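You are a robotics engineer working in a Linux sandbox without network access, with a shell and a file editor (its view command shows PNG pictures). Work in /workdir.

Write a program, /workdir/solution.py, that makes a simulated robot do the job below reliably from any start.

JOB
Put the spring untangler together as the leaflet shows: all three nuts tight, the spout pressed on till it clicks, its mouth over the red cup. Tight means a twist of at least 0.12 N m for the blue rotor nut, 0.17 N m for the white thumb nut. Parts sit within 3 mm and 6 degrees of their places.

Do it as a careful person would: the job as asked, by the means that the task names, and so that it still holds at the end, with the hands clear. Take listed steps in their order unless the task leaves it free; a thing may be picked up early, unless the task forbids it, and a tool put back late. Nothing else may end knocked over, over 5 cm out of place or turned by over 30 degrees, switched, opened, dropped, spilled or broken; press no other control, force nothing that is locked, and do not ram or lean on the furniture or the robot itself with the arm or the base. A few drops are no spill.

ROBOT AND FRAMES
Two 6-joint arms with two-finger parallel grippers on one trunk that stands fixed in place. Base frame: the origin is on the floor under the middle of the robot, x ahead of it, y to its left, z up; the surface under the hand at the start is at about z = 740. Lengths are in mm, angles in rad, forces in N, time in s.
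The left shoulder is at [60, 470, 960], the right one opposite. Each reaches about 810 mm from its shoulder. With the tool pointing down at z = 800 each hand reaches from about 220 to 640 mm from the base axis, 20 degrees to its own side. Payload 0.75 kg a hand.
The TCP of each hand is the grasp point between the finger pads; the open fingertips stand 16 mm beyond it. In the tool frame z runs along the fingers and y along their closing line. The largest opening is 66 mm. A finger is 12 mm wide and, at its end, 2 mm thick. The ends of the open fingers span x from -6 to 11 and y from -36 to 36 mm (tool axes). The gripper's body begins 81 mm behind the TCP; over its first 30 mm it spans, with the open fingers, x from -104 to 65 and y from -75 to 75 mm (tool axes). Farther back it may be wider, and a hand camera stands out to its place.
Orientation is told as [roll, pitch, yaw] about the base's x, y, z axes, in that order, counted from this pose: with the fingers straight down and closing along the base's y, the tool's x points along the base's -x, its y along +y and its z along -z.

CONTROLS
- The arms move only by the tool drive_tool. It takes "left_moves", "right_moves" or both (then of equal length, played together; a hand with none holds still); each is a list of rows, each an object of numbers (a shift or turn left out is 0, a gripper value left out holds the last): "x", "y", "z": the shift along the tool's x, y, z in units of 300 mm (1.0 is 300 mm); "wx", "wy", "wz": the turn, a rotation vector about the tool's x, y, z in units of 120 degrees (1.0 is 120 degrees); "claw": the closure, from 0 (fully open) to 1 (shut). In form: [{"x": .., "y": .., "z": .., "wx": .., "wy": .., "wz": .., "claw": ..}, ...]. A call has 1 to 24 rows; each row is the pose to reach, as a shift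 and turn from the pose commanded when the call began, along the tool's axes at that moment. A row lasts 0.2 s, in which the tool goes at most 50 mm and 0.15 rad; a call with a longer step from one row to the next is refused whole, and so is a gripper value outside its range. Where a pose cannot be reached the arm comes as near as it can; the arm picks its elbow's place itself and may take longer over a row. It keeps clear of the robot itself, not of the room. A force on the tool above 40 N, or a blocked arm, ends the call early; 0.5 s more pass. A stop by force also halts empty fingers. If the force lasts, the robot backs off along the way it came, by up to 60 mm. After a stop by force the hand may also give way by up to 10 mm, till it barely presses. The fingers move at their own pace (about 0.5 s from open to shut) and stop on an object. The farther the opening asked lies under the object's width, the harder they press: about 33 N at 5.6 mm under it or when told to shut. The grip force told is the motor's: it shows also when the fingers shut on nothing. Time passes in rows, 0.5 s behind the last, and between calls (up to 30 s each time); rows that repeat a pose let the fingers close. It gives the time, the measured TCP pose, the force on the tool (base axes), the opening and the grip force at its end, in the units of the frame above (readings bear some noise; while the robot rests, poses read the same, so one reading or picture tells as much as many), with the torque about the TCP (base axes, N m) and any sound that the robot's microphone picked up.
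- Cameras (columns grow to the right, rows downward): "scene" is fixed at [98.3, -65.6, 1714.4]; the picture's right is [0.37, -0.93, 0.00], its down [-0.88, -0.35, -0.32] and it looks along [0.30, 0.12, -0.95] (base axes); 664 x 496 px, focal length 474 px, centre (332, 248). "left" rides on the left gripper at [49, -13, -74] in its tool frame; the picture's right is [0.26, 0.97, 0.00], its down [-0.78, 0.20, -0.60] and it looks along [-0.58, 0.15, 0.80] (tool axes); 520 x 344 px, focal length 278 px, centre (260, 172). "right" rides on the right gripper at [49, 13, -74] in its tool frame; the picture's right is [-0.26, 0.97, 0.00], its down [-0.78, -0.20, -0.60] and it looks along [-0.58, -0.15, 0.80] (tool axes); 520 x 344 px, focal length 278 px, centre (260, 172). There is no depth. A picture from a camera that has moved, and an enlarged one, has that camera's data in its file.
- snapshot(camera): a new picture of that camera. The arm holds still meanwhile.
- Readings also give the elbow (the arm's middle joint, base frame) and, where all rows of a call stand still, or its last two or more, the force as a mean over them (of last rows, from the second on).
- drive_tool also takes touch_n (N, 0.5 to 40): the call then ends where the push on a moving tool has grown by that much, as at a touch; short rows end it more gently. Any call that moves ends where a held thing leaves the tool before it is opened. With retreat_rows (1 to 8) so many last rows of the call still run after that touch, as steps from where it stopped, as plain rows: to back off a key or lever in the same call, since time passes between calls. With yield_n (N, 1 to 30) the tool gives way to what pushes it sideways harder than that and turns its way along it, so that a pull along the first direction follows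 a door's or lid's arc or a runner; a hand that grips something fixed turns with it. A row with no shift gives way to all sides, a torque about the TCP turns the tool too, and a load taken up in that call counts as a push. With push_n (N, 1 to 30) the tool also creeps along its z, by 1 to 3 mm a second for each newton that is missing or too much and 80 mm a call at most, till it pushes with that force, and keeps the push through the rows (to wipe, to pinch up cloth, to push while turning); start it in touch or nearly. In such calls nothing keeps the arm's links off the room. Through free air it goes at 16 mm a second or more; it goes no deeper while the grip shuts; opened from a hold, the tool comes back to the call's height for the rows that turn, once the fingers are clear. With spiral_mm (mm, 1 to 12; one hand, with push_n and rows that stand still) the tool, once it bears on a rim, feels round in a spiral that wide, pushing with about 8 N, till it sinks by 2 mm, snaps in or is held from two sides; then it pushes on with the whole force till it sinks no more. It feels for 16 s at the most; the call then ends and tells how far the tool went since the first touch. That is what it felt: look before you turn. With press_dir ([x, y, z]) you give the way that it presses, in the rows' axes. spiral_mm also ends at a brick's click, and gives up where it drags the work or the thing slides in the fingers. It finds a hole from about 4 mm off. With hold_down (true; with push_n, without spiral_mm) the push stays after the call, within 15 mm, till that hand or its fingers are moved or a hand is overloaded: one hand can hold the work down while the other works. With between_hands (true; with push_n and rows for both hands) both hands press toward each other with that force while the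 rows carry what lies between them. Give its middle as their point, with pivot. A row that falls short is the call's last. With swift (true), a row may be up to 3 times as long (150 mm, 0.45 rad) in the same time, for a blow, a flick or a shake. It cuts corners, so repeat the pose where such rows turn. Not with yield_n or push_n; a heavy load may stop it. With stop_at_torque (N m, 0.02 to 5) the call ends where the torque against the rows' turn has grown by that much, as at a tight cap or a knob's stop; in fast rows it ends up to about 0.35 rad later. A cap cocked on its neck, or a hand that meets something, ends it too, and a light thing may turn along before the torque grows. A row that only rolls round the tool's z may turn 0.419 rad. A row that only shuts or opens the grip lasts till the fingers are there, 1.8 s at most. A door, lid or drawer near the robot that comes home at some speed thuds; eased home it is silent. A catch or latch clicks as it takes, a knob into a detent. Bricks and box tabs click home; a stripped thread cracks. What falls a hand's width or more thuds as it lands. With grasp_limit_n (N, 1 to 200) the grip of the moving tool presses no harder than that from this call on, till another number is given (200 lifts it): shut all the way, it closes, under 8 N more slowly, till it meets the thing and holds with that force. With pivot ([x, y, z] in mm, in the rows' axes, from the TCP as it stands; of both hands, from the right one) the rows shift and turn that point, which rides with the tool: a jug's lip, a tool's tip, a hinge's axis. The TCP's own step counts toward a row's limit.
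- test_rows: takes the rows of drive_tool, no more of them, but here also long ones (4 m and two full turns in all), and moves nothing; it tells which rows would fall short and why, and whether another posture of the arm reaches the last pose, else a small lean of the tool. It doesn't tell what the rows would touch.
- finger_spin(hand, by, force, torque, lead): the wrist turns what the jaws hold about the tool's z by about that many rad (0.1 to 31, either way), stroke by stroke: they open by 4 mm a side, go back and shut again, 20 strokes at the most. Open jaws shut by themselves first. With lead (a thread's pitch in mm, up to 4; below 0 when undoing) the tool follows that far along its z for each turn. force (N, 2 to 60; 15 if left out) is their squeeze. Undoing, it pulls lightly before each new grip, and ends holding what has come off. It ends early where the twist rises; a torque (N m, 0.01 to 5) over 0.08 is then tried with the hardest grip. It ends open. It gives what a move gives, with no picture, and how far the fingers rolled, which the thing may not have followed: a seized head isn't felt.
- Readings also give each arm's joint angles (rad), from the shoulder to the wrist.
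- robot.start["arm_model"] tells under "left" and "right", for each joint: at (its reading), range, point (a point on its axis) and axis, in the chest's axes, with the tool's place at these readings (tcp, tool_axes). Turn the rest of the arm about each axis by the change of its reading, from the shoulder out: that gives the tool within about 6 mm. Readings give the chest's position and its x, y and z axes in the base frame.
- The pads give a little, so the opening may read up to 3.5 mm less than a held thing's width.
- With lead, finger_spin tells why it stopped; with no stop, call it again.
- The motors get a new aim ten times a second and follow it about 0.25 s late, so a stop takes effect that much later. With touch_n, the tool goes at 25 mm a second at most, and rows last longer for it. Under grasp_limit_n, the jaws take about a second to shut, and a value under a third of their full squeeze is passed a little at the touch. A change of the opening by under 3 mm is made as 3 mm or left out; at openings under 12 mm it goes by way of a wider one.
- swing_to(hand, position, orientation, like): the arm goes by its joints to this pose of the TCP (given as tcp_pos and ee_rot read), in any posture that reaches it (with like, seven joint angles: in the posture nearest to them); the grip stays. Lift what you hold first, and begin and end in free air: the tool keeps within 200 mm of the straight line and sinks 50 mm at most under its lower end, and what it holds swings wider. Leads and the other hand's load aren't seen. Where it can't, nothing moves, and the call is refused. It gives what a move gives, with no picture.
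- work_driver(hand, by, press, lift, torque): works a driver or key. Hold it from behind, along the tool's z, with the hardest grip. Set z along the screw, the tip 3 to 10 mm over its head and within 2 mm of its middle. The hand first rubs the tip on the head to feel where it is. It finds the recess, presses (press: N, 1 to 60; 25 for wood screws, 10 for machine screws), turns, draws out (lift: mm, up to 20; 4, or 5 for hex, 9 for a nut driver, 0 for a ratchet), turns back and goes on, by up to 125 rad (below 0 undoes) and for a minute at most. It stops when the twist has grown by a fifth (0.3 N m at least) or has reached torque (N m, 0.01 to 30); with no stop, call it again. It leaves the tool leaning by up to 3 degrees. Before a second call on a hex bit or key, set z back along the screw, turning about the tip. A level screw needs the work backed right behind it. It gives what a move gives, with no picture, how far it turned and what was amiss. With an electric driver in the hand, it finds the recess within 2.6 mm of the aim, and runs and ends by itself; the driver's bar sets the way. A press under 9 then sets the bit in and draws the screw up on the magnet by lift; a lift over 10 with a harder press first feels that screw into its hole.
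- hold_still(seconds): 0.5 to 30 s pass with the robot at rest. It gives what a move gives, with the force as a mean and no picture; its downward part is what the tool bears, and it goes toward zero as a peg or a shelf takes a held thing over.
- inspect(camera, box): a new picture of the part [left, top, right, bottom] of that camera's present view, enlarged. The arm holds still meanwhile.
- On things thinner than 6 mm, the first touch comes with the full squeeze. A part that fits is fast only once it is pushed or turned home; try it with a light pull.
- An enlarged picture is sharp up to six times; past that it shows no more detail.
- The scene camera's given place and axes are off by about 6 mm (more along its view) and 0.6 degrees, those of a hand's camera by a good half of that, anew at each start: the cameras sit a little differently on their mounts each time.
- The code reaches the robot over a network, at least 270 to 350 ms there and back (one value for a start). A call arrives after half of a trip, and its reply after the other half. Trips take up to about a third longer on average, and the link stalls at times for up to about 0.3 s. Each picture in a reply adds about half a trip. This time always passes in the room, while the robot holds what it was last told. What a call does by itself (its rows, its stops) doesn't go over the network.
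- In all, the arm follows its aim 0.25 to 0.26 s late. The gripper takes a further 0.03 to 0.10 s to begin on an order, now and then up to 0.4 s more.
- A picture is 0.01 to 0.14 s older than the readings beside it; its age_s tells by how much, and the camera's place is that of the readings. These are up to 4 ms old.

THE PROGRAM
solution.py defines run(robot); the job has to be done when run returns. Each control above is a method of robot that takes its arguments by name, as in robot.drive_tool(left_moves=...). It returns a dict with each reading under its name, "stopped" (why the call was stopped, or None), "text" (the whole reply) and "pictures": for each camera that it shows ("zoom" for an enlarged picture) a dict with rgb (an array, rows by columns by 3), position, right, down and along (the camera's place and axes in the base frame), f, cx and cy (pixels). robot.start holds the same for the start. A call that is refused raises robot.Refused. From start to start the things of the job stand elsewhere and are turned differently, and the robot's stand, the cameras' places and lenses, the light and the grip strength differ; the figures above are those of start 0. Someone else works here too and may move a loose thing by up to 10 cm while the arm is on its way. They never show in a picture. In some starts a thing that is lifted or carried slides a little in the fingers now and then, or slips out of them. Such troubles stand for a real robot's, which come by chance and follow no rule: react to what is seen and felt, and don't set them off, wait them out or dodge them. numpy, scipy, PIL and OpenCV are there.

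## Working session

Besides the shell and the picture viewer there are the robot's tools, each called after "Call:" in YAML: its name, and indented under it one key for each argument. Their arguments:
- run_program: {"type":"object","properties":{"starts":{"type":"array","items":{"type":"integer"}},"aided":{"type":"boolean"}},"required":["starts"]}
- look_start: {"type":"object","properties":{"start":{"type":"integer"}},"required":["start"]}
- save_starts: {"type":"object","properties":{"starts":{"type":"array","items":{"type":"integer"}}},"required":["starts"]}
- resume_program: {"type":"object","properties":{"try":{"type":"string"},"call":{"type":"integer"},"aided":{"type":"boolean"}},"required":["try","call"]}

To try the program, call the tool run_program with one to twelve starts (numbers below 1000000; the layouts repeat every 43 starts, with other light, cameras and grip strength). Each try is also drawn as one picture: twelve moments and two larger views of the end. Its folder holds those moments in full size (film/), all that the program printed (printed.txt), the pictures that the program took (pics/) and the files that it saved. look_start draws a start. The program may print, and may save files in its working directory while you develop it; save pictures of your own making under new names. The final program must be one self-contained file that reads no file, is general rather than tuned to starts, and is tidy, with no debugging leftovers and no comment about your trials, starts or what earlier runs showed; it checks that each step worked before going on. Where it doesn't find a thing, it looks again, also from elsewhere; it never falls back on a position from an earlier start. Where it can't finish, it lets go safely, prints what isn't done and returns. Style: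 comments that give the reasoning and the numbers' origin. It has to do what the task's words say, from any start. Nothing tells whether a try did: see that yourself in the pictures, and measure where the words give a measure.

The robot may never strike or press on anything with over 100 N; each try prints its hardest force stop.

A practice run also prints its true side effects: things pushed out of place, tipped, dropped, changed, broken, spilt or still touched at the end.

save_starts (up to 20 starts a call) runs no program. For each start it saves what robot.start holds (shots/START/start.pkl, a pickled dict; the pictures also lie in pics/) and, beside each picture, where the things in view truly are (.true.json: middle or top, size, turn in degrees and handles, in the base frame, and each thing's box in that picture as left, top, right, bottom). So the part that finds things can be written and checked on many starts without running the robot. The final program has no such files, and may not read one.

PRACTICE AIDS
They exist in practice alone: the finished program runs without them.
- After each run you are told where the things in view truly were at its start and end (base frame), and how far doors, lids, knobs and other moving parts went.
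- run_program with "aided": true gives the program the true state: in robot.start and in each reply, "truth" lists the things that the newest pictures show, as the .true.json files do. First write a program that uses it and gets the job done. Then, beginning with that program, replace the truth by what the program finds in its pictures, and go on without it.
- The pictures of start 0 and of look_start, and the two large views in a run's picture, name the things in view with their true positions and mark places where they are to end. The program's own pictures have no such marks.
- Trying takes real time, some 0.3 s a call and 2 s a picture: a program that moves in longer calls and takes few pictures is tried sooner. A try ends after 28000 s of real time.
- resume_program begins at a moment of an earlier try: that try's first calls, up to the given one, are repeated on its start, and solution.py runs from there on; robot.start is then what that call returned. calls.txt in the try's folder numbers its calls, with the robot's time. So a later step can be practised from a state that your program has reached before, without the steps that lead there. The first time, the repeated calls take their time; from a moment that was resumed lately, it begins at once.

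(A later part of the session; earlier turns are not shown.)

```bash
cd /workdir && ls src && cat src/30_vision.py src/40_arm.py
```

```text
10_geom.py
20_shapes.py
25_parts.py
30_vision.py
40_arm.py
50_room.py
60_bench.py
70_job.py


# -------------------------------------------------------------------------------------- vision

# Colours are told in log(R/G), log(B/G) and log brightness. The table's green, the commonest colour
# of any view, gives each camera's cast: neutral grey lies this far from it.
GREY_FROM_GREEN = np.array([0.24, 0.17, 0.0])
# Hue (degrees), its half width and the least strength of each paint in that plane.
PAINTS = {"orange": (-52, 16, 0.62), "red": (-8, 18, 0.5), "yellow": (-83, 12, 0.85),
          "blue": (139, 28, 0.35), "green": (-143, 20, 0.17), "wood": (-55, 18, 0.3)}
WAYS = 8                                              # edge directions that are told apart


def ramp(v, low, high):
    return np.clip((v - low) / (high - low), 0, 1)


def log_colour(rgb):
    v = np.log(cv2.GaussianBlur(rgb.astype(np.float32), (0, 0), 0.9) + 6)
    return np.dstack([v[..., 0] - v[..., 1], v[..., 2] - v[..., 1], v.mean(2)])


def table_colour(rgb):
    """The table's log colour and the share of the picture that it fills."""
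    v = log_colour(rgb)
    green = (v[..., 0] < -0.07) & (v[..., 1] < -0.13) & (v[..., 2] > 3.5)
    return (np.median(v[green], axis=0), green.mean()) if green.any() else (None, 0.0)


class Picture:
    def __init__(self, data, green, camera=None):
        self.rgb, self.f, self.green, self.camera = data["rgb"], float(data["f"]), green, camera
        self.q = self.opening = None                  # of the arm that carries the camera
        self.centre = np.array([data["cx"], data["cy"]]) - 0.5
        self.size = np.array(self.rgb.shape[1::-1])
        axes = np.array([data["right"], data["down"], data["along"]]).T
        self.told = pose(data["position"], Rotation.from_matrix(axes).as_matrix())
        self.pose = self.told                         # replaced by the calibrated pose
        self.blinds = []                              # (shape, pose in the camera's frame)
        self.cache = {}
        self.grain = float(np.median(np.linalg.norm(self.soft[2:] - self.soft[:-2], axis=2))) / 2

    @property
    def soft(self):
        """The picture smoothed; the square root evens out the grain between light and dark."""
        if "soft" not in self.cache:
            self.cache["soft"] = np.sqrt(cv2.GaussianBlur(self.rgb.astype(np.float32), (0, 0), 0.9) + 4)
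        return self.cache["soft"]

    def pixels(self, in_camera):
        return self.centre + self.f * in_camera[..., :2] / np.maximum(in_camera[..., 2:], 1.0)

    def project(self, points):
        return self.pixels(apply(inv(self.pose), points))

    def inside(self, uv, margin=3):
        return ((uv >= margin) & (uv <= self.size - 1 - margin)).all(-1)

    def colour(self, name):
        """How well each pixel matches a colour, 0 to 1."""
        if "hue" not in self.cache:
            v = log_colour(self.rgb) - (self.green + GREY_FROM_GREEN).astype(np.float32)
            self.cache["hue"] = (np.arctan2(v[..., 1], v[..., 0]) / DEG,
                                 np.hypot(v[..., 0], v[..., 1]), v[..., 2])
        if name not in self.cache:
            hue, strength, light = self.cache["hue"]

            def near(middle, width):
                return ramp(abs((hue - middle + 180) % 360 - 180), 1.4 * width, 0.8 * width)
            if name in PAINTS:
                middle, width, least = PAINTS[name]
                match = near(middle, width) * ramp(strength, 0.6 * least, 1.1 * least)
            elif name == "glass":                     # the drum turns the green behind it bluish
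                match = near(172, 22) * ramp(strength, 0.07, 0.13) * ramp(strength, 0.45, 0.3)
            else:
                low, high = {"grey": (-0.5, -0.2), "white": (-0.1, 0.3), "dark": (-0.1, -0.4)}[name]
                match = ramp(strength, 0.2, 0.11) * ramp(light, low, high)
            self.cache[name] = match.astype(np.float32)
        return self.cache[name]

    def evidence(self, blur, colours):
        """Maps of edge strength for each direction, then of the colours, at half size."""
        if "ways" not in self.cache:
            gx, gy = (cv2.Sobel(self.soft, -1, *d, ksize=5) / 128 for d in ((1, 0), (0, 1)))
            xx, xy, yy = ((a * b).sum(2) for a, b in ((gx, gx), (gx, gy), (gy, gy)))
            xx, xy, yy = (cv2.GaussianBlur(m, (0, 0), 1.0) for m in (xx, xy, yy))
            scale = xx + yy + (0.03 + 1.5 * self.grain) ** 2
            self.cache["ways"] = [
                np.maximum(((xx - yy) * c + 2 * xy * s) / scale, 0) ** 2
                for c, s in np.float32([(np.cos(a), np.sin(a)) for a in np.arange(WAYS) * 2 * PI / WAYS])]
        key = (blur, tuple(colours))
        if key not in self.cache:
            def smooth(m, sigma):
                half = cv2.resize(m.astype(np.float32), None, fx=0.5, fy=0.5,
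                                  interpolation=cv2.INTER_AREA)
                return cv2.GaussianBlur(half, (0, 0), max(sigma / 2, 0.3))
            # Busy backgrounds such as the leaflet have edges everywhere: only the excess counts.
            busy = smooth(np.mean(self.cache["ways"], axis=0), 10)
            maps = [(smooth(m, blur) - busy) * (1 + blur / 4) for m in self.cache["ways"]]
            maps += [smooth(self.colour(name), blur / 2) - 0.3 for name in colours]
            self.cache[key] = np.pad(np.array(maps), ((0, 0), (1, 1), (1, 1)))
        return self.cache[key]

    def look_up(self, maps, layer, uv):
        u = np.clip(uv[..., 0] * 0.5 + 1.25, 0, maps.shape[2] - 1).astype(np.int32)
        v = np.clip(uv[..., 1] * 0.5 + 1.25, 0, maps.shape[1] - 1).astype(np.int32)
        return maps[layer, v, u]

    def crossings(self, uv, normal, reach):
        """Edge strength along each normal, out to `reach` pixels either way."""
        steps = np.arange(-reach - 1, reach + 2)[None, :, None]
        along, total = np.c_[-normal[:, 1], normal[:, 0]], 0
        for side in (-3, -1.5, 0, 1.5, 3):
            at = (uv[:, None] + steps * normal[:, None] + side * along[:, None]).astype(np.float32)
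            total = total + cv2.remap(self.soft, at[..., 0], at[..., 1], cv2.INTER_CUBIC,
                                      borderMode=cv2.BORDER_REPLICATE)
        return np.linalg.norm(total[:, 2:] - total[:, :-2], axis=2) / 10


class Sight:
    """What one picture should show of a body: a list of (shape, pose on the body)."""

    def __init__(self, picture, body, T, others=()):
        self.picture = picture
        self.to_camera = inv(picture.pose) @ T
        eye = inv(self.to_camera)[:3, 3]
        solids = [(s, inv(A), -0.3) for s, A in body]
        solids += [(s, inv(A) @ T, 1.0) for s, A in others]
        solids += [(s, inv(A) @ self.to_camera, 1.5) for s, A in picture.blinds]

        def shown(P, own=True):
            in_camera = apply(self.to_camera, P)
            ok = (in_camera[:, 2] > 15) & picture.inside(picture.pixels(in_camera))
            for shape, A, grow in solids[0 if own else len(body):]:
                ok[ok] = ~shape.hides(apply(A, P[ok]), apply(A, eye), grow)
            return ok
        edges = [(s.edges(apply(inv(A), eye)), A) for s, A in body]
        P = np.vstack([apply(A, p) for (p, _), A in edges])
        tangents = np.vstack([t @ A[:3, :3].T for (_, t), A in edges])
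        ok = shown(P)
        self.points, self.in_camera = P[ok], apply(self.to_camera, P[ok])
        self.uv = picture.pixels(self.in_camera)
        t = picture.pixels(apply(self.to_camera, P[ok] + 0.05 * tangents[ok])) - self.uv
        self.normal = np.c_[t[:, 1], -t[:, 0]] / (np.linalg.norm(t, axis=1, keepdims=True) + 1e-12)
        spots = np.vstack([apply(A, s.spots) for s, A in body])
        facing = np.vstack([s.spot_normals @ A[:3, :3].T for s, A in body])
        any_side = ~facing.any(1)
        ok = np.where(any_side, shown(spots, own=False), shown(spots + 0.5 * facing)
                      & ((facing * (eye - spots)).sum(1) > 0.15 * norm(eye)))
        self.spots = spots[ok]
        self.colours = [c for c, k in zip(sum((s.colours for s, _ in body), []), ok) if k]

    def slopes(self):
        """Pixels that each edge point moves along its normal for a six-vector of the body."""
        c, n = self.in_camera, self.normal
        g = np.c_[n / c[:, 2:], -(n * c[:, :2]).sum(1) / c[:, 2] ** 2] @ self.to_camera[:3, :3]
        return self.picture.f * np.c_[g, np.cross(self.points, g)]

    def offsets(self, sigma):
        """Distance to the likeliest edge along each normal, and a weight (0 where none shows)."""
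        reach = int(2.5 * sigma + 2)
        E = self.picture.crossings(self.uv, self.normal, reach)
        steps, middle = np.arange(1 - reach, reach), E[:, 1:-1]
        floor = 0.015 + 1.2 * self.picture.grain
        peak = (middle >= E[:, :-2]) & (middle > E[:, 2:]) & (middle > floor)
        merit = peak * np.sqrt(np.minimum(middle, 0.5)) * np.exp(-0.5 * (steps / sigma) ** 2)
        i, j = np.arange(len(E)), merit.argmax(1)
        a, b, c = E[i, j], E[i, j + 1], E[i, j + 2]
        found = merit.max(1) > 0
        between = np.where(found, 0.5 * (a - c) / np.minimum(a - 2 * b + c, -1e-9), 0)
        return steps[j] + between, found * ramp(b, 0.5 * floor, 0.15 + 2 * floor)

    def merit(self, R, p, blur):
        """Evidence for the body moved by each of the turns R and shifts p."""
        names = sorted(set(self.colours))
        skip = max(1, len(self.points) // 220)
        n = self.normal[::skip]
        layer = np.r_[np.round(np.arctan2(n[:, 1], n[:, 0]) / PI * WAYS) % WAYS,
                      [WAYS + names.index(c) for c in self.colours]].astype(int)
        weight = np.r_[np.full(len(n), 1 / max(len(n), 1)),
                       np.full(len(self.spots), 0.6 / max(len(self.spots), 8))]
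        P = np.vstack([self.points[::skip], self.spots]).astype(np.float32)
        C = self.to_camera
        moved = P @ (C[:3, :3] @ R).transpose(0, 2, 1).astype(np.float32)
        moved += apply(C, p)[:, None].astype(np.float32)
        maps = self.picture.evidence(blur, names)
        return self.picture.look_up(maps, layer, self.picture.pixels(moved)) @ weight

    def paint_match(self):
        if not len(self.spots):
            return 0.0
        uv = self.picture.pixels(apply(self.to_camera, self.spots)).round().astype(int)
        return float(np.mean([self.picture.colour(c)[v, u] for c, (u, v) in zip(self.colours, uv)]))


class Fit:
    """A fitted pose. `edges` is the share of its edges found, `paint` that of its colours."""

    def __init__(self, T, information, edges, paint, count):
        self.T, self.information = T, information
        self.edges, self.paint, self.count = edges, paint, count
        self.merit = edges + 0.4 * paint


def settle(pictures, body, T, prior, cov, others=(), sigmas=(3, 2, 1.5, 1.2, 1)):
    """Robust least squares on the edges nearest to where the pose T puts them."""
    stiff = np.linalg.inv(cov)
    for sigma in sigmas:
        sights = [s for s in (Sight(p, body, T, others) for p in pictures) if len(s.points)]
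        if not sights:
            return Fit(T, np.zeros((6, 6)), 0.0, 0.0, 0)
        d, w = (np.concatenate(v) for v in zip(*(s.offsets(sigma) for s in sights)))
        J, x, off = np.vstack([s.slopes() for s in sights]), np.zeros(6), gap(T, prior)
        for _ in range(4):
            # Neighbouring points err together, so each counts as good to about 1.5 px only.
            weight = 0.45 * w / (1 + ((d - J @ x) / (0.6 * sigma)) ** 2)
            information = J.T @ (weight[:, None] * J)
            x = np.linalg.solve(information + stiff, J.T @ (weight * d) + stiff @ off)
        T = T @ nudge(x)
    found = np.exp(-0.5 * ((d - J @ x) / 0.9) ** 2) * np.minimum(2 * w, 1)
    return Fit(T, information, float(found.mean()), np.mean([s.paint_match() for s in sights]),
               len(d))


def fit(pictures, body, prior, cov, others=(), rivals=3):
    """The body's pose near `prior`: a population search on blurred evidence, then `settle`."""
    sights = [s for s in (Sight(p, body, prior, others) for p in pictures) if len(s.points) > 8]
    if not sights:
        return Fit(prior, np.zeros((6, 6)), 0.0, 0.0, 0)
    root = np.linalg.cholesky(cov)
    moves = np.vstack([s.slopes() for s in sights]) @ root
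    # Steps are scaled so that each direction moves the edges by about the present blur.
    power, axes = np.linalg.eigh(moves.T @ moves / len(moves))
    reach = np.sqrt(power.clip(1e-9))
    rng = np.random.default_rng(0)
    z = np.vstack([np.zeros(6), 1.3 * rng.normal(size=(min(int(60 * reach[-1]) + 200, 2500), 6))])
    for blur in [b for b in (12, 6, 3) if b < reach[-1]] + [1.5]:
        for size in (1.0, 0.6, 0.35):
            x = z @ root.T
            merit = sum(s.merit(turn(x[:, 3:]), x[:, :3], blur) for s in sights) / len(sights)
            z = z[np.argsort(0.003 * (z * z).sum(1) - merit)]
            best = []                                 # unlike leaders, so that rivals stay alive
            for candidate in z[:200]:
                if len(best) < 12 and all(norm((candidate - b) @ axes * reach) > size * blur
                                          for b in best):
                    best.append(candidate)
            best = np.array(best)
            step = np.minimum(size * blur / reach, 0.6) * rng.normal(size=(420, 6))
            parents = (len(best) * rng.random(420) ** 2).astype(int)
            z = np.vstack([best, best[parents] + step @ axes.T])
    starts = [prior @ nudge(root @ b) for b in best[:1]]
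    starts += [prior @ nudge(root @ b) for b in best[1:]
               if norm((b - best[0]) @ axes * reach) > 2][:rivals - 1]
    rough = [settle(pictures, body, T, prior, cov, others, (2.5, 1.5)) for T in starts]
    return settle(pictures, body, max(rough, key=lambda f: f.merit).T, prior, cov, others,
                  (1.5, 1.2, 1))


def alone(name):
    return [(SHAPES[name], np.eye(4))]


def seen_from(camera, T, shift, degrees):
    """What a camera's pose error means as an error of the body at T."""
    A = adjoint(inv(T) @ camera)
    return A @ spread(shift, degrees) @ A.T


# ---------------------------------------------------------------------------------------- arms

# What is off about an arm: six joint zeros, the shoulder's pose and the camera's pose on the hand.
ERROR_SIZE = np.r_[np.array([0.7, 0.7, 0.7, 2, 2, 2]) * DEG, [2] * 3, [0.2 * DEG] * 3,
                   [4] * 3, [0.3 * DEG] * 3]
# How far a joint stays behind its aim after a short step, and how widely it lands round that.
STICKING = np.array([0.0025, 0.016, 0.005, 0.002, 0.003, 0.003])
SCATTER = np.array([0.0016, 0.0035, 0.004, 0.0016, 0.0035, 0.0025])
JOINT_SETS = np.array(list(product((False, True), repeat=6))[1:])


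def sag(q):
    """The shoulder and the elbow hang below their aim in proportion to the hand's lever."""
    fore = FOREARM * np.sin(q[1] + q[2]) + 90 * np.sin(q[1] + q[2] + q[4] * np.cos(q[3]))
    return np.array([0, 0.011 * (fore + UPPER_ARM * np.sin(q[1] + CRANK)), 0.008 * fore, 0, 0, 0]) / 300


class Arm:
    """One arm. Poses are true ones, by the calibration; `q` and `aim` are in the motors' terms."""

    def __init__(self, rig, hand):
        self.rig, self.hand = rig, hand
        self.errors = np.zeros(18)
        self.biases = [np.zeros(6)]                   # of the pose reading against the pictures'
        self.claw, self.holding = 0.0, None           # holding: (part, its pose in the tool frame)
        self.note(rig.robot.start)
        self.aim = self.q - sag(self.q)

    def note(self, reply):
        if self.hand + "_tcp_pos" not in reply:
            return
        at, rot, angles, self.opening, force, torque = (
            reply[f"{self.hand}_{key}"] for key in
            ("tcp_pos", "ee_rot", "joint angles", "opening", "contact_force", "ft_torque"))
        self.force, self.torque = np.array(force), np.array(torque)
        self.read = pose(at, Rotation.from_euler("xyz", rot).as_matrix() @ DOWN)
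        # The pose reading is finer than the joint readings, which only pick the branch.
        angles, bias = np.delete(angles, 2), np.mean(self.biases, axis=0)
        q = backward(self.hand, pose(at + bias[:3], turn(bias[3:]) @ self.read[:3, :3]), angles)
        self.q = angles if q is None or abs(q - angles).max() > 0.02 else q

    def joints_in(self, picture):
        return backward(self.hand, picture.told @ inv(camera_mount(self.hand)), self.q)

    def stand(self):
        at = pose(SHOULDER[self.hand])
        return at @ nudge(self.errors[6:12]) @ inv(at)

    def mount(self):
        return camera_mount(self.hand) @ nudge(self.errors[12:])

    def tool(self, q=None):
        return self.stand() @ forward(self.hand, (self.q if q is None else q) + self.errors[:6])

    def joints(self, T, like=None):
        """The joint readings at which the tool is truly at T, or None if that is out of range."""
        q = backward(self.hand, inv(self.stand()) @ T, like)
        if q is None:
            return None
        q = q - self.errors[:6]
        return q if (q > JOINT_LOW + 0.04).all() and (q < JOINT_HIGH - 0.04).all() else None

    def play(self, aims, claw=None, **options):
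        """Sends joint aims as rows, 24 to a call. Returns the last reply."""
        self.claw = self.claw if claw is None else float(claw)
        for first in range(0, len(aims), 24):
            chunk, origin = aims[first:first + 24], forward(self.hand, self.aim)
            rows = [gap(origin, forward(self.hand, q)) / ([300] * 3 + [120 * DEG] * 3) for q in chunk]
            rows = [dict(zip(("x", "y", "z", "wx", "wy", "wz"), row.tolist())) for row in rows]
            if claw is not None:
                rows = [dict(row, claw=self.claw) for row in rows]
            reply = self.rig.call("drive_tool", **{self.hand + "_moves": rows}, **options)
            self.aim = chunk[-1]
            if reply["stopped"]:
                self.forget_aim()
                break
        return reply

    def forget_aim(self):
        """After the robot has chosen an aim itself, all that is known is that it lies near."""
        self.aim = self.q - sag(self.q)

    def relax(self):
        """Takes the aim back to where the arm is, so that it stops pushing."""
        self.play(list(np.linspace(self.aim, self.q - sag(self.q), 4)[1:]))

    def bound_aim(self):
        """In free air no joint rests farther from its aim than its friction allows."""
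        rest, room = self.q - sag(self.q), STICKING + 2.5 * SCATTER
        self.aim = np.clip(self.aim, rest - room, rest + room)

    def follow(self, path, speed=35.0, **options):
        """Runs through joint postures at about `speed` mm a row, easing in and out."""
        path = np.array([self.q, *path])
        poses = [forward(self.hand, q) for q in path]
        steps = np.array([gap(a, b) for a, b in zip(poses, poses[1:])])
        rows = np.maximum(np.linalg.norm(steps[:, :3], axis=1) / speed,
                          np.linalg.norm(steps[:, 3:], axis=1) / min(0.11, speed / 250))
        rows = np.r_[0, np.cumsum(rows + 1e-6)]
        ease = np.minimum(np.arange(1, int(rows[-1]) + 4), 3.0)
        ease = np.cumsum(np.minimum(ease, ease[::-1]))
        path = np.array([np.interp(ease / ease[-1] * rows[-1], rows, joint) for joint in path.T]).T
        # Each joint's aim leads it by its friction, in the direction in which it is going.
        aims, lead = [], self.aim - self.q + sag(self.q)
        for before, q in zip([self.q, *path], path):
            going = np.minimum(abs(q - before) / 0.002, 1)
            lead = lead + going * (0.8 * STICKING * np.sign(q - before) - lead)
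            aims.append(q - sag(q) + lead)
        return self.play(aims, **options)

    def straight(self, A, B, like):
        """Joint postures that take the tool along a straight line; None if one is out of range."""
        x, path = gap(A, B), []
        for t in np.linspace(0, 1, int(max(norm(x[:3]) / 15, norm(x[3:]) / 0.1)) + 2)[1:]:
            like = self.joints(A @ nudge(t * x), like)
            if like is None:
                return None
            path.append(like)
        return path

    def slide(self, T, speed=15.0, **options):
        path = self.straight(self.tool(), T, self.q)
        if path is None:
            raise Trouble(f"the {self.hand} arm can't reach along that line")
        return self.follow(path, speed, **options)

    def home_in(self, T, point=(0, 0, 0), across=0.6, height=1.5, degrees=0.8, tries=25):
        """Trims until `point` of the tool is within these tolerances of where T has it.

        Every joint that moves lands at random within its SCATTER, so each try moves only the
        set of joints that promises the least error, and the others stay stuck where they are.
        """
        scale = 1 / np.array([across, across, height] + [degrees * DEG] * 3)
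        lead = np.outer((-1, 1), STICKING)
        for _ in range(tries):
            now = self.tool()
            miss = scale * np.r_[apply(T, point) - apply(now, point),
                                 turn_of(T[:3, :3] @ now[:3, :3].T)]
            if max(norm(miss[:2]), abs(miss[2]), norm(miss[3:])) < 1:
                return True
            J = jacobian(self.hand, self.q + self.errors[:6])
            J[:3] += np.cross(J[3:].T, now[:3, :3] @ point).T
            J *= scale[:, None]
            plans = []
            for moved in JOINT_SETS:
                step = np.zeros(6)
                step[moved] = np.linalg.lstsq(J[:, moved], miss, rcond=None)[0]
                plans.append((norm(miss - J @ step) ** 2 + 0.6 * norm(J * SCATTER * moved) ** 2,
                              step))
            step = min(plans, key=lambda plan: plan[0])[1]
            before, way, joints = self.q, (step > 0).astype(int), np.arange(6)
            aim = np.where(step != 0, before + step - sag(before) + lead[way, joints], self.aim)
            count = int(abs(step).max() / 0.02) + 1
            if self.play(list(np.linspace(self.aim, aim, count + 1)[1:]))["stopped"]:
                return False
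            short = np.where(step != 0, before + step - self.q, 0)
            lead[way, joints] += 0.6 * short
            lead = np.clip(lead, -STICKING - 5 * SCATTER, STICKING + 5 * SCATTER)
        return False

    def open_to(self, opening, **options):
        return self.play([self.aim] * 2, claw=np.clip(1 - opening / WIDEST, 0, 1), **options)


class Rig:
    """The robot with its cameras, and their calibration."""

    def __init__(self, robot):
        self.robot = robot
        self.arms = {hand: Arm(self, hand) for hand in HANDS}
        self.scene_error = np.zeros(6)
        self.greens, self.lenses = {}, {}
        for camera, data in robot.start["pictures"].items():
            self.lenses[camera] = self.develop(camera, data, wide=True)

    def call(self, name, **arguments):
        try:
            reply = getattr(self.robot, name)(**arguments)
        except self.robot.Refused as refusal:
            raise Trouble(f"{name} was refused: {refusal}") from None
        for arm in self.arms.values():
            arm.note(reply)
        return reply

    def develop(self, camera, data, wide):
        if wide:
            green, share = table_colour(data["rgb"])
            if share > self.greens.get(camera, (None, 0))[1]:
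                self.greens[camera] = green, share
        # A camera that hasn't seen the table yet is taken to have no cast.
        green = self.greens.get(camera, (np.array([-0.24, -0.17, 4.5]), 0))[0]
        picture = Picture(data, green, camera)
        if camera in self.arms:
            arm = self.arms[camera]
            picture.q, picture.opening = arm.joints_in(picture), round(arm.opening, 1)
            told = picture.told @ inv(camera_mount(camera))
            arm.biases.append(np.r_[told[:3, 3] - arm.read[:3, 3],
                                    turn_of(told[:3, :3] @ arm.read[:3, :3].T)])
        self.place(picture)
        return picture

    def place(self, picture):
        """Gives a picture its camera's calibrated pose."""
        if picture.camera in self.arms:
            arm = self.arms[picture.camera]
            picture.pose = arm.tool(picture.q) @ arm.mount()
            picture.blinds = [(fingers_shape(picture.opening), inv(arm.mount()))]
        else:
            picture.pose = picture.told @ nudge(self.scene_error)

    def snapshot(self, camera):
        return self.develop(camera, self.call("snapshot", camera=camera)["pictures"][camera], True)

    def close_up(self, camera, points, margin):
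        """An enlarged picture of these points and `margin` mm round them; None if out of view."""
        lens = self.lenses[camera]
        arm = self.arms.get(camera)
        at = arm.tool() @ arm.mount() if arm else lens.told @ nudge(self.scene_error)
        seen = apply(inv(at), np.reshape(points, (-1, 3)))
        uv = lens.pixels(seen[seen[:, 2] > 20])
        if not lens.inside(uv).any():
            return None
        room = margin * lens.f / np.median(seen[:, 2].clip(20))
        low, high = np.maximum(uv.min(0) - room, 0), np.minimum(uv.max(0) + room, lens.size)
        half = lens.size / 2 * np.clip(((high - low) / lens.size).max(), 1 / 6, 1)
        if half[0] > 0.45 * lens.size[0]:
            return self.snapshot(camera)
        middle = np.clip((low + high) / 2, half, lens.size - half)
        box = [int(v) for v in (*(middle - half), *(middle + half))]
        return self.develop(camera, self.call("inspect", camera=camera, box=box)["pictures"]["zoom"],
                            False)

    def calibrate(self, base_views, finger_views, base):
        """Fits the errors of both arms and of the scene camera, and the base's pose, to views of
        the base and of the fingers. A view is (picture, pose in its camera's frame, information).
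        """
        size = np.r_[ERROR_SIZE, ERROR_SIZE, [5, 5, 8], [0.6 * DEG] * 3,
                     [30, 30, 0.5], np.array([0.15, 0.15, 10]) * DEG]
        # No view counts as better than the arm's own model is: 0.2 mm and 0.08 degrees.
        roots = [np.linalg.cholesky(np.linalg.inv(np.linalg.inv(information + 1e-6 * np.eye(6))
                                                  + spread(0.2, 0.08))).T
                 for *_, information in base_views + finger_views]

        def misses(x):
            errors = x * size
            self.arms["left"].errors, self.arms["right"].errors = errors[:18], errors[18:36]
            self.scene_error, B = errors[36:42], base @ nudge(errors[42:])
            for picture, *_ in base_views:
                self.place(picture)
            gaps = [gap(picture.pose @ seen, B) for picture, seen, _ in base_views]
            gaps += [gap(self.arms[picture.camera].mount() @ seen, np.eye(4))
                     for picture, seen, _ in finger_views]
            gaps = np.array([root @ g for root, g in zip(roots, gaps)])
            return gaps, np.linalg.norm(gaps, axis=1, keepdims=True)

        x, trust = np.zeros(48), 1.0
        for _ in range(3):                            # a view that disagrees loses its say
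            x = least_squares(lambda x: np.r_[(misses(x)[0] * trust).ravel(), x], x, method="lm",
                              ftol=1e-3).x
            trust = 1 / np.hypot(1, misses(x)[1] / 5)
        return base @ nudge((x * size)[42:]), misses(x)[1].ravel()
```

```bash
cd /workdir && cat src/50_room.py src/60_bench.py
```

```text
# ------------------------------------------------------------------------------- keeping clear

@lru_cache(maxsize=None)
def gripper(opening):
    """Points on the gripper in the tool frame, each with the radius that it stands for."""
    fingers, hand = fingers_shape(opening), hand_shape().skin(13)
    near, far = fingers.skin(3), fingers.skin(7)
    fingers = np.vstack([near[near[:, 2] > -6], far[far[:, 2] <= -6]])
    return np.vstack([np.c_[fingers, np.where(fingers[:, 2] > -6, 0, 1.5)],
                      np.c_[hand, np.full(len(hand), 6.0)]])


class Room:
    """Obstacles as a cloud of points."""

    def __init__(self, *clouds):
        self.tree = cKDTree(np.vstack([[(0, 0, -1000)], *clouds]), balanced_tree=False)

    def clearance(self, T, cloud, most=20.0):
        d = self.tree.query(apply(T, cloud[:, :3]), distance_upper_bound=most + 6)[0]
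        return min(float((d - cloud[:, 3]).min()), most)


def above_table(T, cloud):
    return float((cloud[:, :3] @ T[2, :3] - cloud[:, 3]).min()) + T[2, 3] - TABLE


class Clutter:
    """Whatever has no model, as a height map. A spot is free once any camera has seen the green
    table through it, and a thing reaches up only as far as such free spots let it."""
    CELL, LEVELS = 5.0, np.arange(2.0, 270, 8)

    def __init__(self):
        self.xy = np.stack(np.mgrid[150:760:self.CELL, -600:520:self.CELL], -1)
        self.levels = np.full(self.xy.shape[:2], len(self.LEVELS))
        self.paper = np.zeros(self.levels.shape, bool)

    def carve(self, picture):
        def shows(mask, xy, z):
            seen = apply(inv(picture.pose), np.c_[xy, np.full(len(xy), TABLE + z)])
            uv = picture.pixels(seen)
            ok = (seen[:, 2] > 20) & picture.inside(uv, 0)
            ok[ok] = mask[tuple(uv[ok].round().astype(int).T[::-1])]
            return ok
        green = ndimage.binary_erosion(picture.colour("green") > 0.6)
        for k, z in enumerate(self.LEVELS):
            cells = self.levels > k
            self.levels[cells] = np.where(shows(green, self.xy[cells], z), k, self.levels[cells])
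        pale = shows(picture.colour("white") > 0.5, self.xy.reshape(-1, 2), 0)
        self.paper |= pale.reshape(self.paper.shape)

    def explain(self, points, margin=9.0):
        """Takes out the cells under a thing that has a model."""
        d = cKDTree(points[:, :2]).query(self.xy, distance_upper_bound=margin)[0]
        self.levels[d < margin] = 0

    def depth(self, free):
        return ndimage.distance_transform_edt(~free) * self.CELL

    def points(self):
        free = self.levels == 0
        hull = ConvexHull(self.xy[free]).equations
        on_table = (self.xy @ hull[:, :2].T + hull[:, 2] < 0).all(-1)
        # The leaflets are the wide pale things; they are tents, 265 high with sides of slope 3.
        leaflet = ndimage.binary_opening(self.paper & ~free, np.ones((22, 22)))
        leaflet = ndimage.binary_dilation(leaflet, iterations=3)
        depth = self.depth(free)
        limit = np.where(leaflet, 10 + 3 * depth, np.minimum(30 + 6 * depth, 130) * on_table)
        height = np.minimum(np.r_[0, self.LEVELS + 4][self.levels], limit)
        height *= ndimage.binary_opening(~free, np.ones((2, 2)))      # single cells are grain
        lowest = ndimage.minimum_filter(height, 3)
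        out = [np.c_[self.xy[height > 0], TABLE + height[height > 0]]]
        for z in self.LEVELS:
            side = (lowest <= z) & (z < height)
            out.append(np.c_[self.xy[side], np.full(side.sum(), TABLE + z)])
        return np.vstack(out)


# The front edge of the robot's own platform, which stands 90 mm above the table.
PLATFORM = np.mgrid[150:196:9, -600:601:9, 790:836:9].reshape(3, -1).T.astype(float)


def strain(arm, T, like=None):
    """How awkward it is for the arm to hold the tool at T (inf if it can't), and the posture."""
    q = arm.joints(T, like)
    if q is None or q[4] < 0.25 or abs(q[3]) > 1.45 or abs(q[5]) > 2.9:
        return np.inf, None
    # Near full stretch the arm's friction is felt many times over along its reach.
    stretch = norm(T[:3, 3] - HAND * T[:3, 2] - SHOULDER[arm.hand])
    if stretch > 597:
        return np.inf, None
    lean = np.arccos(np.clip(-T[2, 2], -1, 1))
    return ((max(stretch - 500, 0) / 45) ** 2 + (lean / 0.55) ** 2 + q[3] ** 2
            + (q[5] / 3.5) ** 2), q


def backed(T, distance):
    return T @ pose((0, 0, -distance))


def raised(T, height):
    return pose((0, 0, height)) @ T


def route(arm, goal, room, cloud):
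    """Joint postures to `goal` by the lowest way that keeps 20 mm clear, or less near its ends."""
    def lifted(q, height):
        T = arm.tool(q)
        if T[2, 3] >= height:
            return []
        inward = np.r_[unit((SHOULDER[arm.hand] - T[:3, 3])[:2]), 0]
        path = []
        for z in np.linspace(T[2, 3], height, int((height - T[2, 3]) / 50) + 2)[1:]:
            for pull in range(0, 200, 10):            # high up, the arm doesn't reach as far out
                up = pose(pull * inward + (z - T[2, 3]) * UP) @ T
                if norm(up[:3, 3] - HAND * up[:3, 2] - SHOULDER[arm.hand]) < 598:
                    break
            q = arm.joints(up, q)
            if q is None:
                break
            path.append(q)
        return path

    def clear(q):
        T = arm.tool(q)
        return min(room.clearance(T, cloud), above_table(T, cloud))
    ends = [(arm.tool(q), clear(q) - 2) for q in (arm.q, goal)]
    best = -np.inf, None
    for height in (0, 840, 890, 940, 990, 1040, 1100, 1160):
        corners = [arm.q, *lifted(arm.q, height), *lifted(goal, height)[::-1], goal]
        path = [q for a, b in zip(corners, corners[1:])
                for q in np.linspace(a, b, int(abs((b - a) * (3, 3, 2, 1, 1, 0.6)).max() / 0.1) + 2)[1:]]
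        spare = 0.0
        for q in path:
            wanted = min([19] + [c + 0.2 * norm(arm.tool(q)[:3, 3] - T[:3, 3]) for T, c in ends])
            spare = min(spare, clear(q) - wanted)
            if spare < best[0]:
                break
        if spare > best[0]:
            best = spare, path
        if spare >= 0:
            break
    if best[0] < -9:
        raise Trouble(f"the {arm.hand} arm has no clear way")
    return best[1]


# -------------------------------------------------------------------------- handling the parts

PARKED = {hand: pose((250, -400 * MIRROR[hand], 1100), DOWN) for hand in HANDS}
HOVER = 55.0                                          # how far before a grip the hand looks


class Lost(Trouble):
    """A thing isn't where it was believed to be."""


class Grip:
    """A hold, turned about the part's axis, for one arm: G is the tool in the part's frame."""

    def __init__(self, cost, arm, hold, G):
        self.cost, self.arm, self.hold, self.G = cost, arm, hold, G


@lru_cache(maxsize=None)
def own_room(name):
    return Room(skin(name))


@lru_cache(maxsize=None)
def usable_holds(name):
    """The holds at which the open gripper clears the part itself, also on the way in."""
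    return [hold for hold in HOLDS[name]
            if all(own_room(name).clearance(backed(hold.G, d), gripper(hold.opening)) > 1.5
                   for d in (0, 12, 30))]


def log(*words):
    print(*words, flush=True)


class Bench:
    """What is known of the table, and the moves that every step is made of."""

    def __init__(self, robot):
        self.rig = Rig(robot)
        self.arms = self.rig.arms
        self.base, self.board, self.parts = Part("base"), Part("board"), make_parts()
        self.clutter = Clutter()
        self.reserved = np.zeros((0, 3))              # table that has to stay free for the base

    # What stands where.

    def loose(self):
        held = [arm.holding[0] for arm in self.arms.values() if arm.holding]
        return [p for p in self.parts if not p.fitted and p.T is not None and p not in held]

    def built(self, without=None):
        return [(self.base.shape, np.eye(4))] + [(p.shape, p.place) for p in self.parts
                                                 if p.fitted and p is not without]

    def things(self, without=()):
        """(part, pose) of all that has a model and isn't in a hand."""
        things = [(p, p.T) for p in (self.base, self.board, *self.loose()) if p.T is not None]
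        things += [(p, self.base.T @ p.place) for p in self.parts if p.fitted]
        return [(p, T) for p, T in things if p not in without]

    def room(self, without=(), extra=()):
        return Room(self.clutter.points(), PLATFORM, *extra,
                    *(apply(T, skin(p.name)) for p, T in self.things(without)))

    def load(self, arm):
        """The gripper's points and those of what it holds."""
        cloud = gripper(round(arm.opening))
        if arm.holding:
            part, H = arm.holding
            points = apply(H, skin(part.name)[::5])
            cloud = np.vstack([cloud, np.c_[points, np.ones(len(points))]])
        return cloud

    def other(self, arm):
        return next(a for a in self.arms.values() if a is not arm)

    # Moving.

    def checked(self, arm, reply):
        if reply["stopped"]:
            if arm.holding:
                self.measure_held(arm)
            raise Trouble(f"the {arm.hand} arm was stopped: {reply['stopped']}")

    def travel(self, arm, T, alone=True):
        other = self.other(arm)
        if alone and not other.holding:
            self.park(other)
        goal = arm.joints(T)
        if goal is None:
            raise Trouble(f"the {arm.hand} arm can't reach there")
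        room = self.room(extra=[apply(other.tool(), self.load(other)[:, :3])])
        self.checked(arm, arm.follow(route(arm, goal, room, self.load(arm)),
                                     speed=26.0 if arm.holding else 36.0))
        arm.bound_aim()

    def park(self, arm):
        if norm(gap(arm.tool(), PARKED[arm.hand])[:3]) > 60:
            self.travel(arm, PARKED[arm.hand], alone=False)

    def slide(self, arm, T, speed=12.0):
        self.checked(arm, arm.slide(T, speed))

    def lower(self, arm, T, press=2.0):
        """Goes to T in short stages until the hand stops following; returns what is left.

        The joints are soft, so an aim a few mm beyond a contact presses with a few newtons.
        """
        way = unit(T[:3, 3] - arm.tool()[:3, 3] - 3 * UP)
        stalls = 0
        for _ in range(14):
            left = (T[:3, 3] - arm.tool()[:3, 3]) @ way
            if left < 0.5 or stalls == 2:
                break
            stage = min(7.0, left + press) + 2 * stalls
            self.slide(arm, pose((stage - left) * way) @ T, speed=3.0)
            moved = left - (T[:3, 3] - arm.tool()[:3, 3]) @ way
            stalls = stalls + 1 if moved < 0.8 else 0
        return (T[:3, 3] - arm.tool()[:3, 3]) @ way

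    # Looking.

    def hidden_by_load(self, picture):
        arm = self.arms.get(picture.camera)
        if arm and arm.holding:
            part, H = arm.holding
            picture.blinds.append((part.shape, inv(arm.mount()) @ H))
        return picture

    def sight(self, arm, part, T, cov, body=None, margin=10.0):
        """Fits a thing that is believed to stand at T to a new close-up."""
        picture = self.rig.close_up(arm.hand, apply(T, skin(part.name)[::20]), margin)
        if picture is None:
            return Fit(T, np.zeros((6, 6)), 0.0, 0.0, 0)
        fitted = [p for p in self.parts if p.fitted and part is self.base]
        others = [(p.shape, A) for p, A in self.things([part, *fitted])
                  if norm(A[:3, 3] - T[:3, 3]) < 200]
        return fit([self.hidden_by_load(picture)], body or alone(part.name), T, cov, others)

    def look_at(self, arm, part, shift):
        """Brings a loose part's pose up to date; returns how far it was off."""
        found = self.sight(arm, part, part.T, resting(part, part.T, shift), margin=6 + 2 * shift)
        if not convincing(part.name, found):
            part.T = None
            raise Lost(f"the {part.name} isn't where it was")
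        middle = skin(part.name).mean(0)
        moved = norm(apply(found.T, middle) - apply(part.T, middle))
        part.T = levelled(part.name, found.T)
        return moved

    def look_at_base(self, arm, shift):
        B = self.base.T
        cov = spread([shift, shift, 0.4], [0.1, 0.1, 0.7 * shift])
        found = self.sight(arm, self.base, B, cov, self.built(), margin=3 * shift)
        if found.edges > 0.5 and found.count > 60:
            self.base.T = pose(found.T[:3, 3] + found.T[:3, 2] * 90 - UP * 90, rz(yaw_of(found.T)))
            return True
        return False

    def measure_held(self, arm):
        """Finds how the part really lies in the fingers."""
        part, H = arm.holding
        T = arm.tool() @ H
        picture = self.rig.close_up(arm.hand, apply(T, skin(part.name)[::20]), 12)
        T = arm.tool(picture.q) @ H
        pads = arm.tool(picture.q) @ pose((PAD_X, 0, 10))
        for shift, degrees in (((1.2, 0.5, 1.2), (2, 3, 2)), ((4, 1, 4), (5, 14, 6))):
            cov = seen_from(pads, T, shift, degrees)
            found = fit([picture], alone(part.name), T, spinless(part, cov))
            if convincing(part.name, found):
                arm.holding = part, inv(arm.tool(picture.q)) @ found.T
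                return
        arm.holding, part.T = None, None
        arm.open_to(max(arm.opening + 10, 30))
        raise Lost(f"the {part.name} isn't in the fingers")

    # Choosing grips.

    def grips(self, part, T, room, holds=None, turns=None, lift=45.0, arms=None):
        """The best way for each arm and hold to have the part at T, cheapest first."""
        grips = []
        for arm, hold in product(arms or self.arms.values(), holds or usable_holds(part.name)):
            tools = [(strain(arm, T @ S @ hold.G)[0], T @ S @ hold.G) for S in turns or part.same
                     if (T @ S @ hold.G)[2, 2] < -0.5]
            best, cloud = (np.inf, None), gripper(hold.opening)
            for cost, tool in sorted(tools, key=lambda t: t[0]):
                if cost >= best[0]:
                    break
                ways = [backed(tool, HOVER), raised(tool, lift)]
                cost = max(cost, *(strain(arm, way)[0] for way in ways))
                if cost >= best[0] or above_table(tool, cloud) < 1.2:
                    continue
                clear = room.clearance(tool, cloud)
                for way in [backed(tool, 20), raised(tool, 20), *ways]:
                    clear = min(clear, room.clearance(way, cloud)) if clear > 2.5 else clear
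                if clear > 2.5:
                    best = min(best, (cost + (7 / clear) ** 2, tool), key=lambda t: t[0])
            if best[1] is not None:
                grips.append(Grip(best[0] + hold.cost, arm, hold, inv(T) @ best[1]))
        return sorted(grips, key=lambda grip: grip.cost)

    def carried(self, arm, T, room, turns, lift):
        """The best pose among T's turns for the part that the arm holds."""
        part, H = arm.holding
        hold = Hold(np.zeros(3), UP, UP, part.hold.width)
        hold.G = inv(H)
        grips = self.grips(part, T, room, [hold], turns, lift, [arm])
        if not grips:
            raise Trouble(f"the {part.name} can't be put there as it is held")
        return T @ grips[0].G @ H

    # Picking up and setting down.

    def reach_for(self, part, grip):
        """Puts the open fingers round a thing, looking at it twice on the way."""
        arm, hold = grip.arm, grip.hold
        look = (lambda shift: self.look_at(arm, part, shift)) if part is not self.base else (
            lambda shift: self.look_at_base(arm, shift))
        hover = backed(part.T @ grip.G, HOVER)
        wide = self.room().clearance(hover, gripper(WIDEST)) > 6
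        opening = WIDEST if wide else hold.opening
        arm.open_to(min(opening, max(arm.opening, hold.opening)))
        self.travel(arm, hover)
        if abs(arm.opening - opening) > 2:
            arm.open_to(opening)
        self.clutter.carve(self.rig.snapshot(arm.hand))
        look(4.0)
        if self.room([part]).clearance(part.T @ grip.G, gripper(hold.opening)) < 1.5:
            raise Trouble(f"there is no room for the fingers at the {part.name}")
        arm.open_to(hold.opening)
        self.slide(arm, backed(part.T @ grip.G, 22))
        arm.home_in(backed(part.T @ grip.G, 22), across=1.5, height=4, degrees=1.5)
        look(1.0)
        self.slide(arm, backed(part.T @ grip.G, 2), speed=5.0)
        arm.home_in(part.T @ grip.G, (0, 0, 10), across=0.6 if "nut" in part.name else 1.2,
                    height=1.2)

    def close(self, arm, part, hold):
        arm.open_to(0, grasp_limit_n=GRIP_LIMIT.get(part.name, 200))
        # The pads give, so the opening reads up to 3.5 mm less than the width.
        if not -5 < arm.opening - hold.width < 3:
            arm.open_to(hold.opening)
            self.slide(arm, backed(arm.tool(), HOVER))
            raise Trouble(f"the fingers didn't close on the {part.name} as they should")

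    def pick_up(self, part, grip):
        arm = grip.arm
        self.reach_for(part, grip)
        self.close(arm, part, grip.hold)
        H = inv(arm.tool()) @ part.T
        H[1, 3] -= (H @ grip.G)[1, 3] + 10 * (H @ grip.G)[1, 2]        # closing has centred it
        arm.holding, part.hold = (part, H), grip.hold
        self.slide(arm, raised(arm.tool(), 40), speed=8.0)
        self.measure_held(arm)

    def let_go(self, arm):
        part, H = arm.holding
        part.T, arm.holding = arm.tool() @ H, None
        arm.open_to(part.hold.opening, grasp_limit_n=200)

    def back_off(self, arm):
        self.slide(arm, backed(arm.tool(), 20), speed=5.0)
        self.slide(arm, backed(arm.tool(), HOVER - 20))

    def set_down(self, arm, T):
        part = arm.holding[0]
        self.travel(arm, raised(T, 30) @ inv(arm.holding[1]))
        self.measure_held(arm)
        self.slide(arm, raised(T, 5) @ inv(arm.holding[1]), speed=6.0)
        arm.home_in(raised(T, 4) @ inv(arm.holding[1]), across=3, height=3, degrees=1.5)
        self.lower(arm, T @ inv(arm.holding[1]))
        self.let_go(arm)
        part.T = levelled(part.name, part.T)
        self.back_off(arm)
        self.look_at(arm, part, 3.0)
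```

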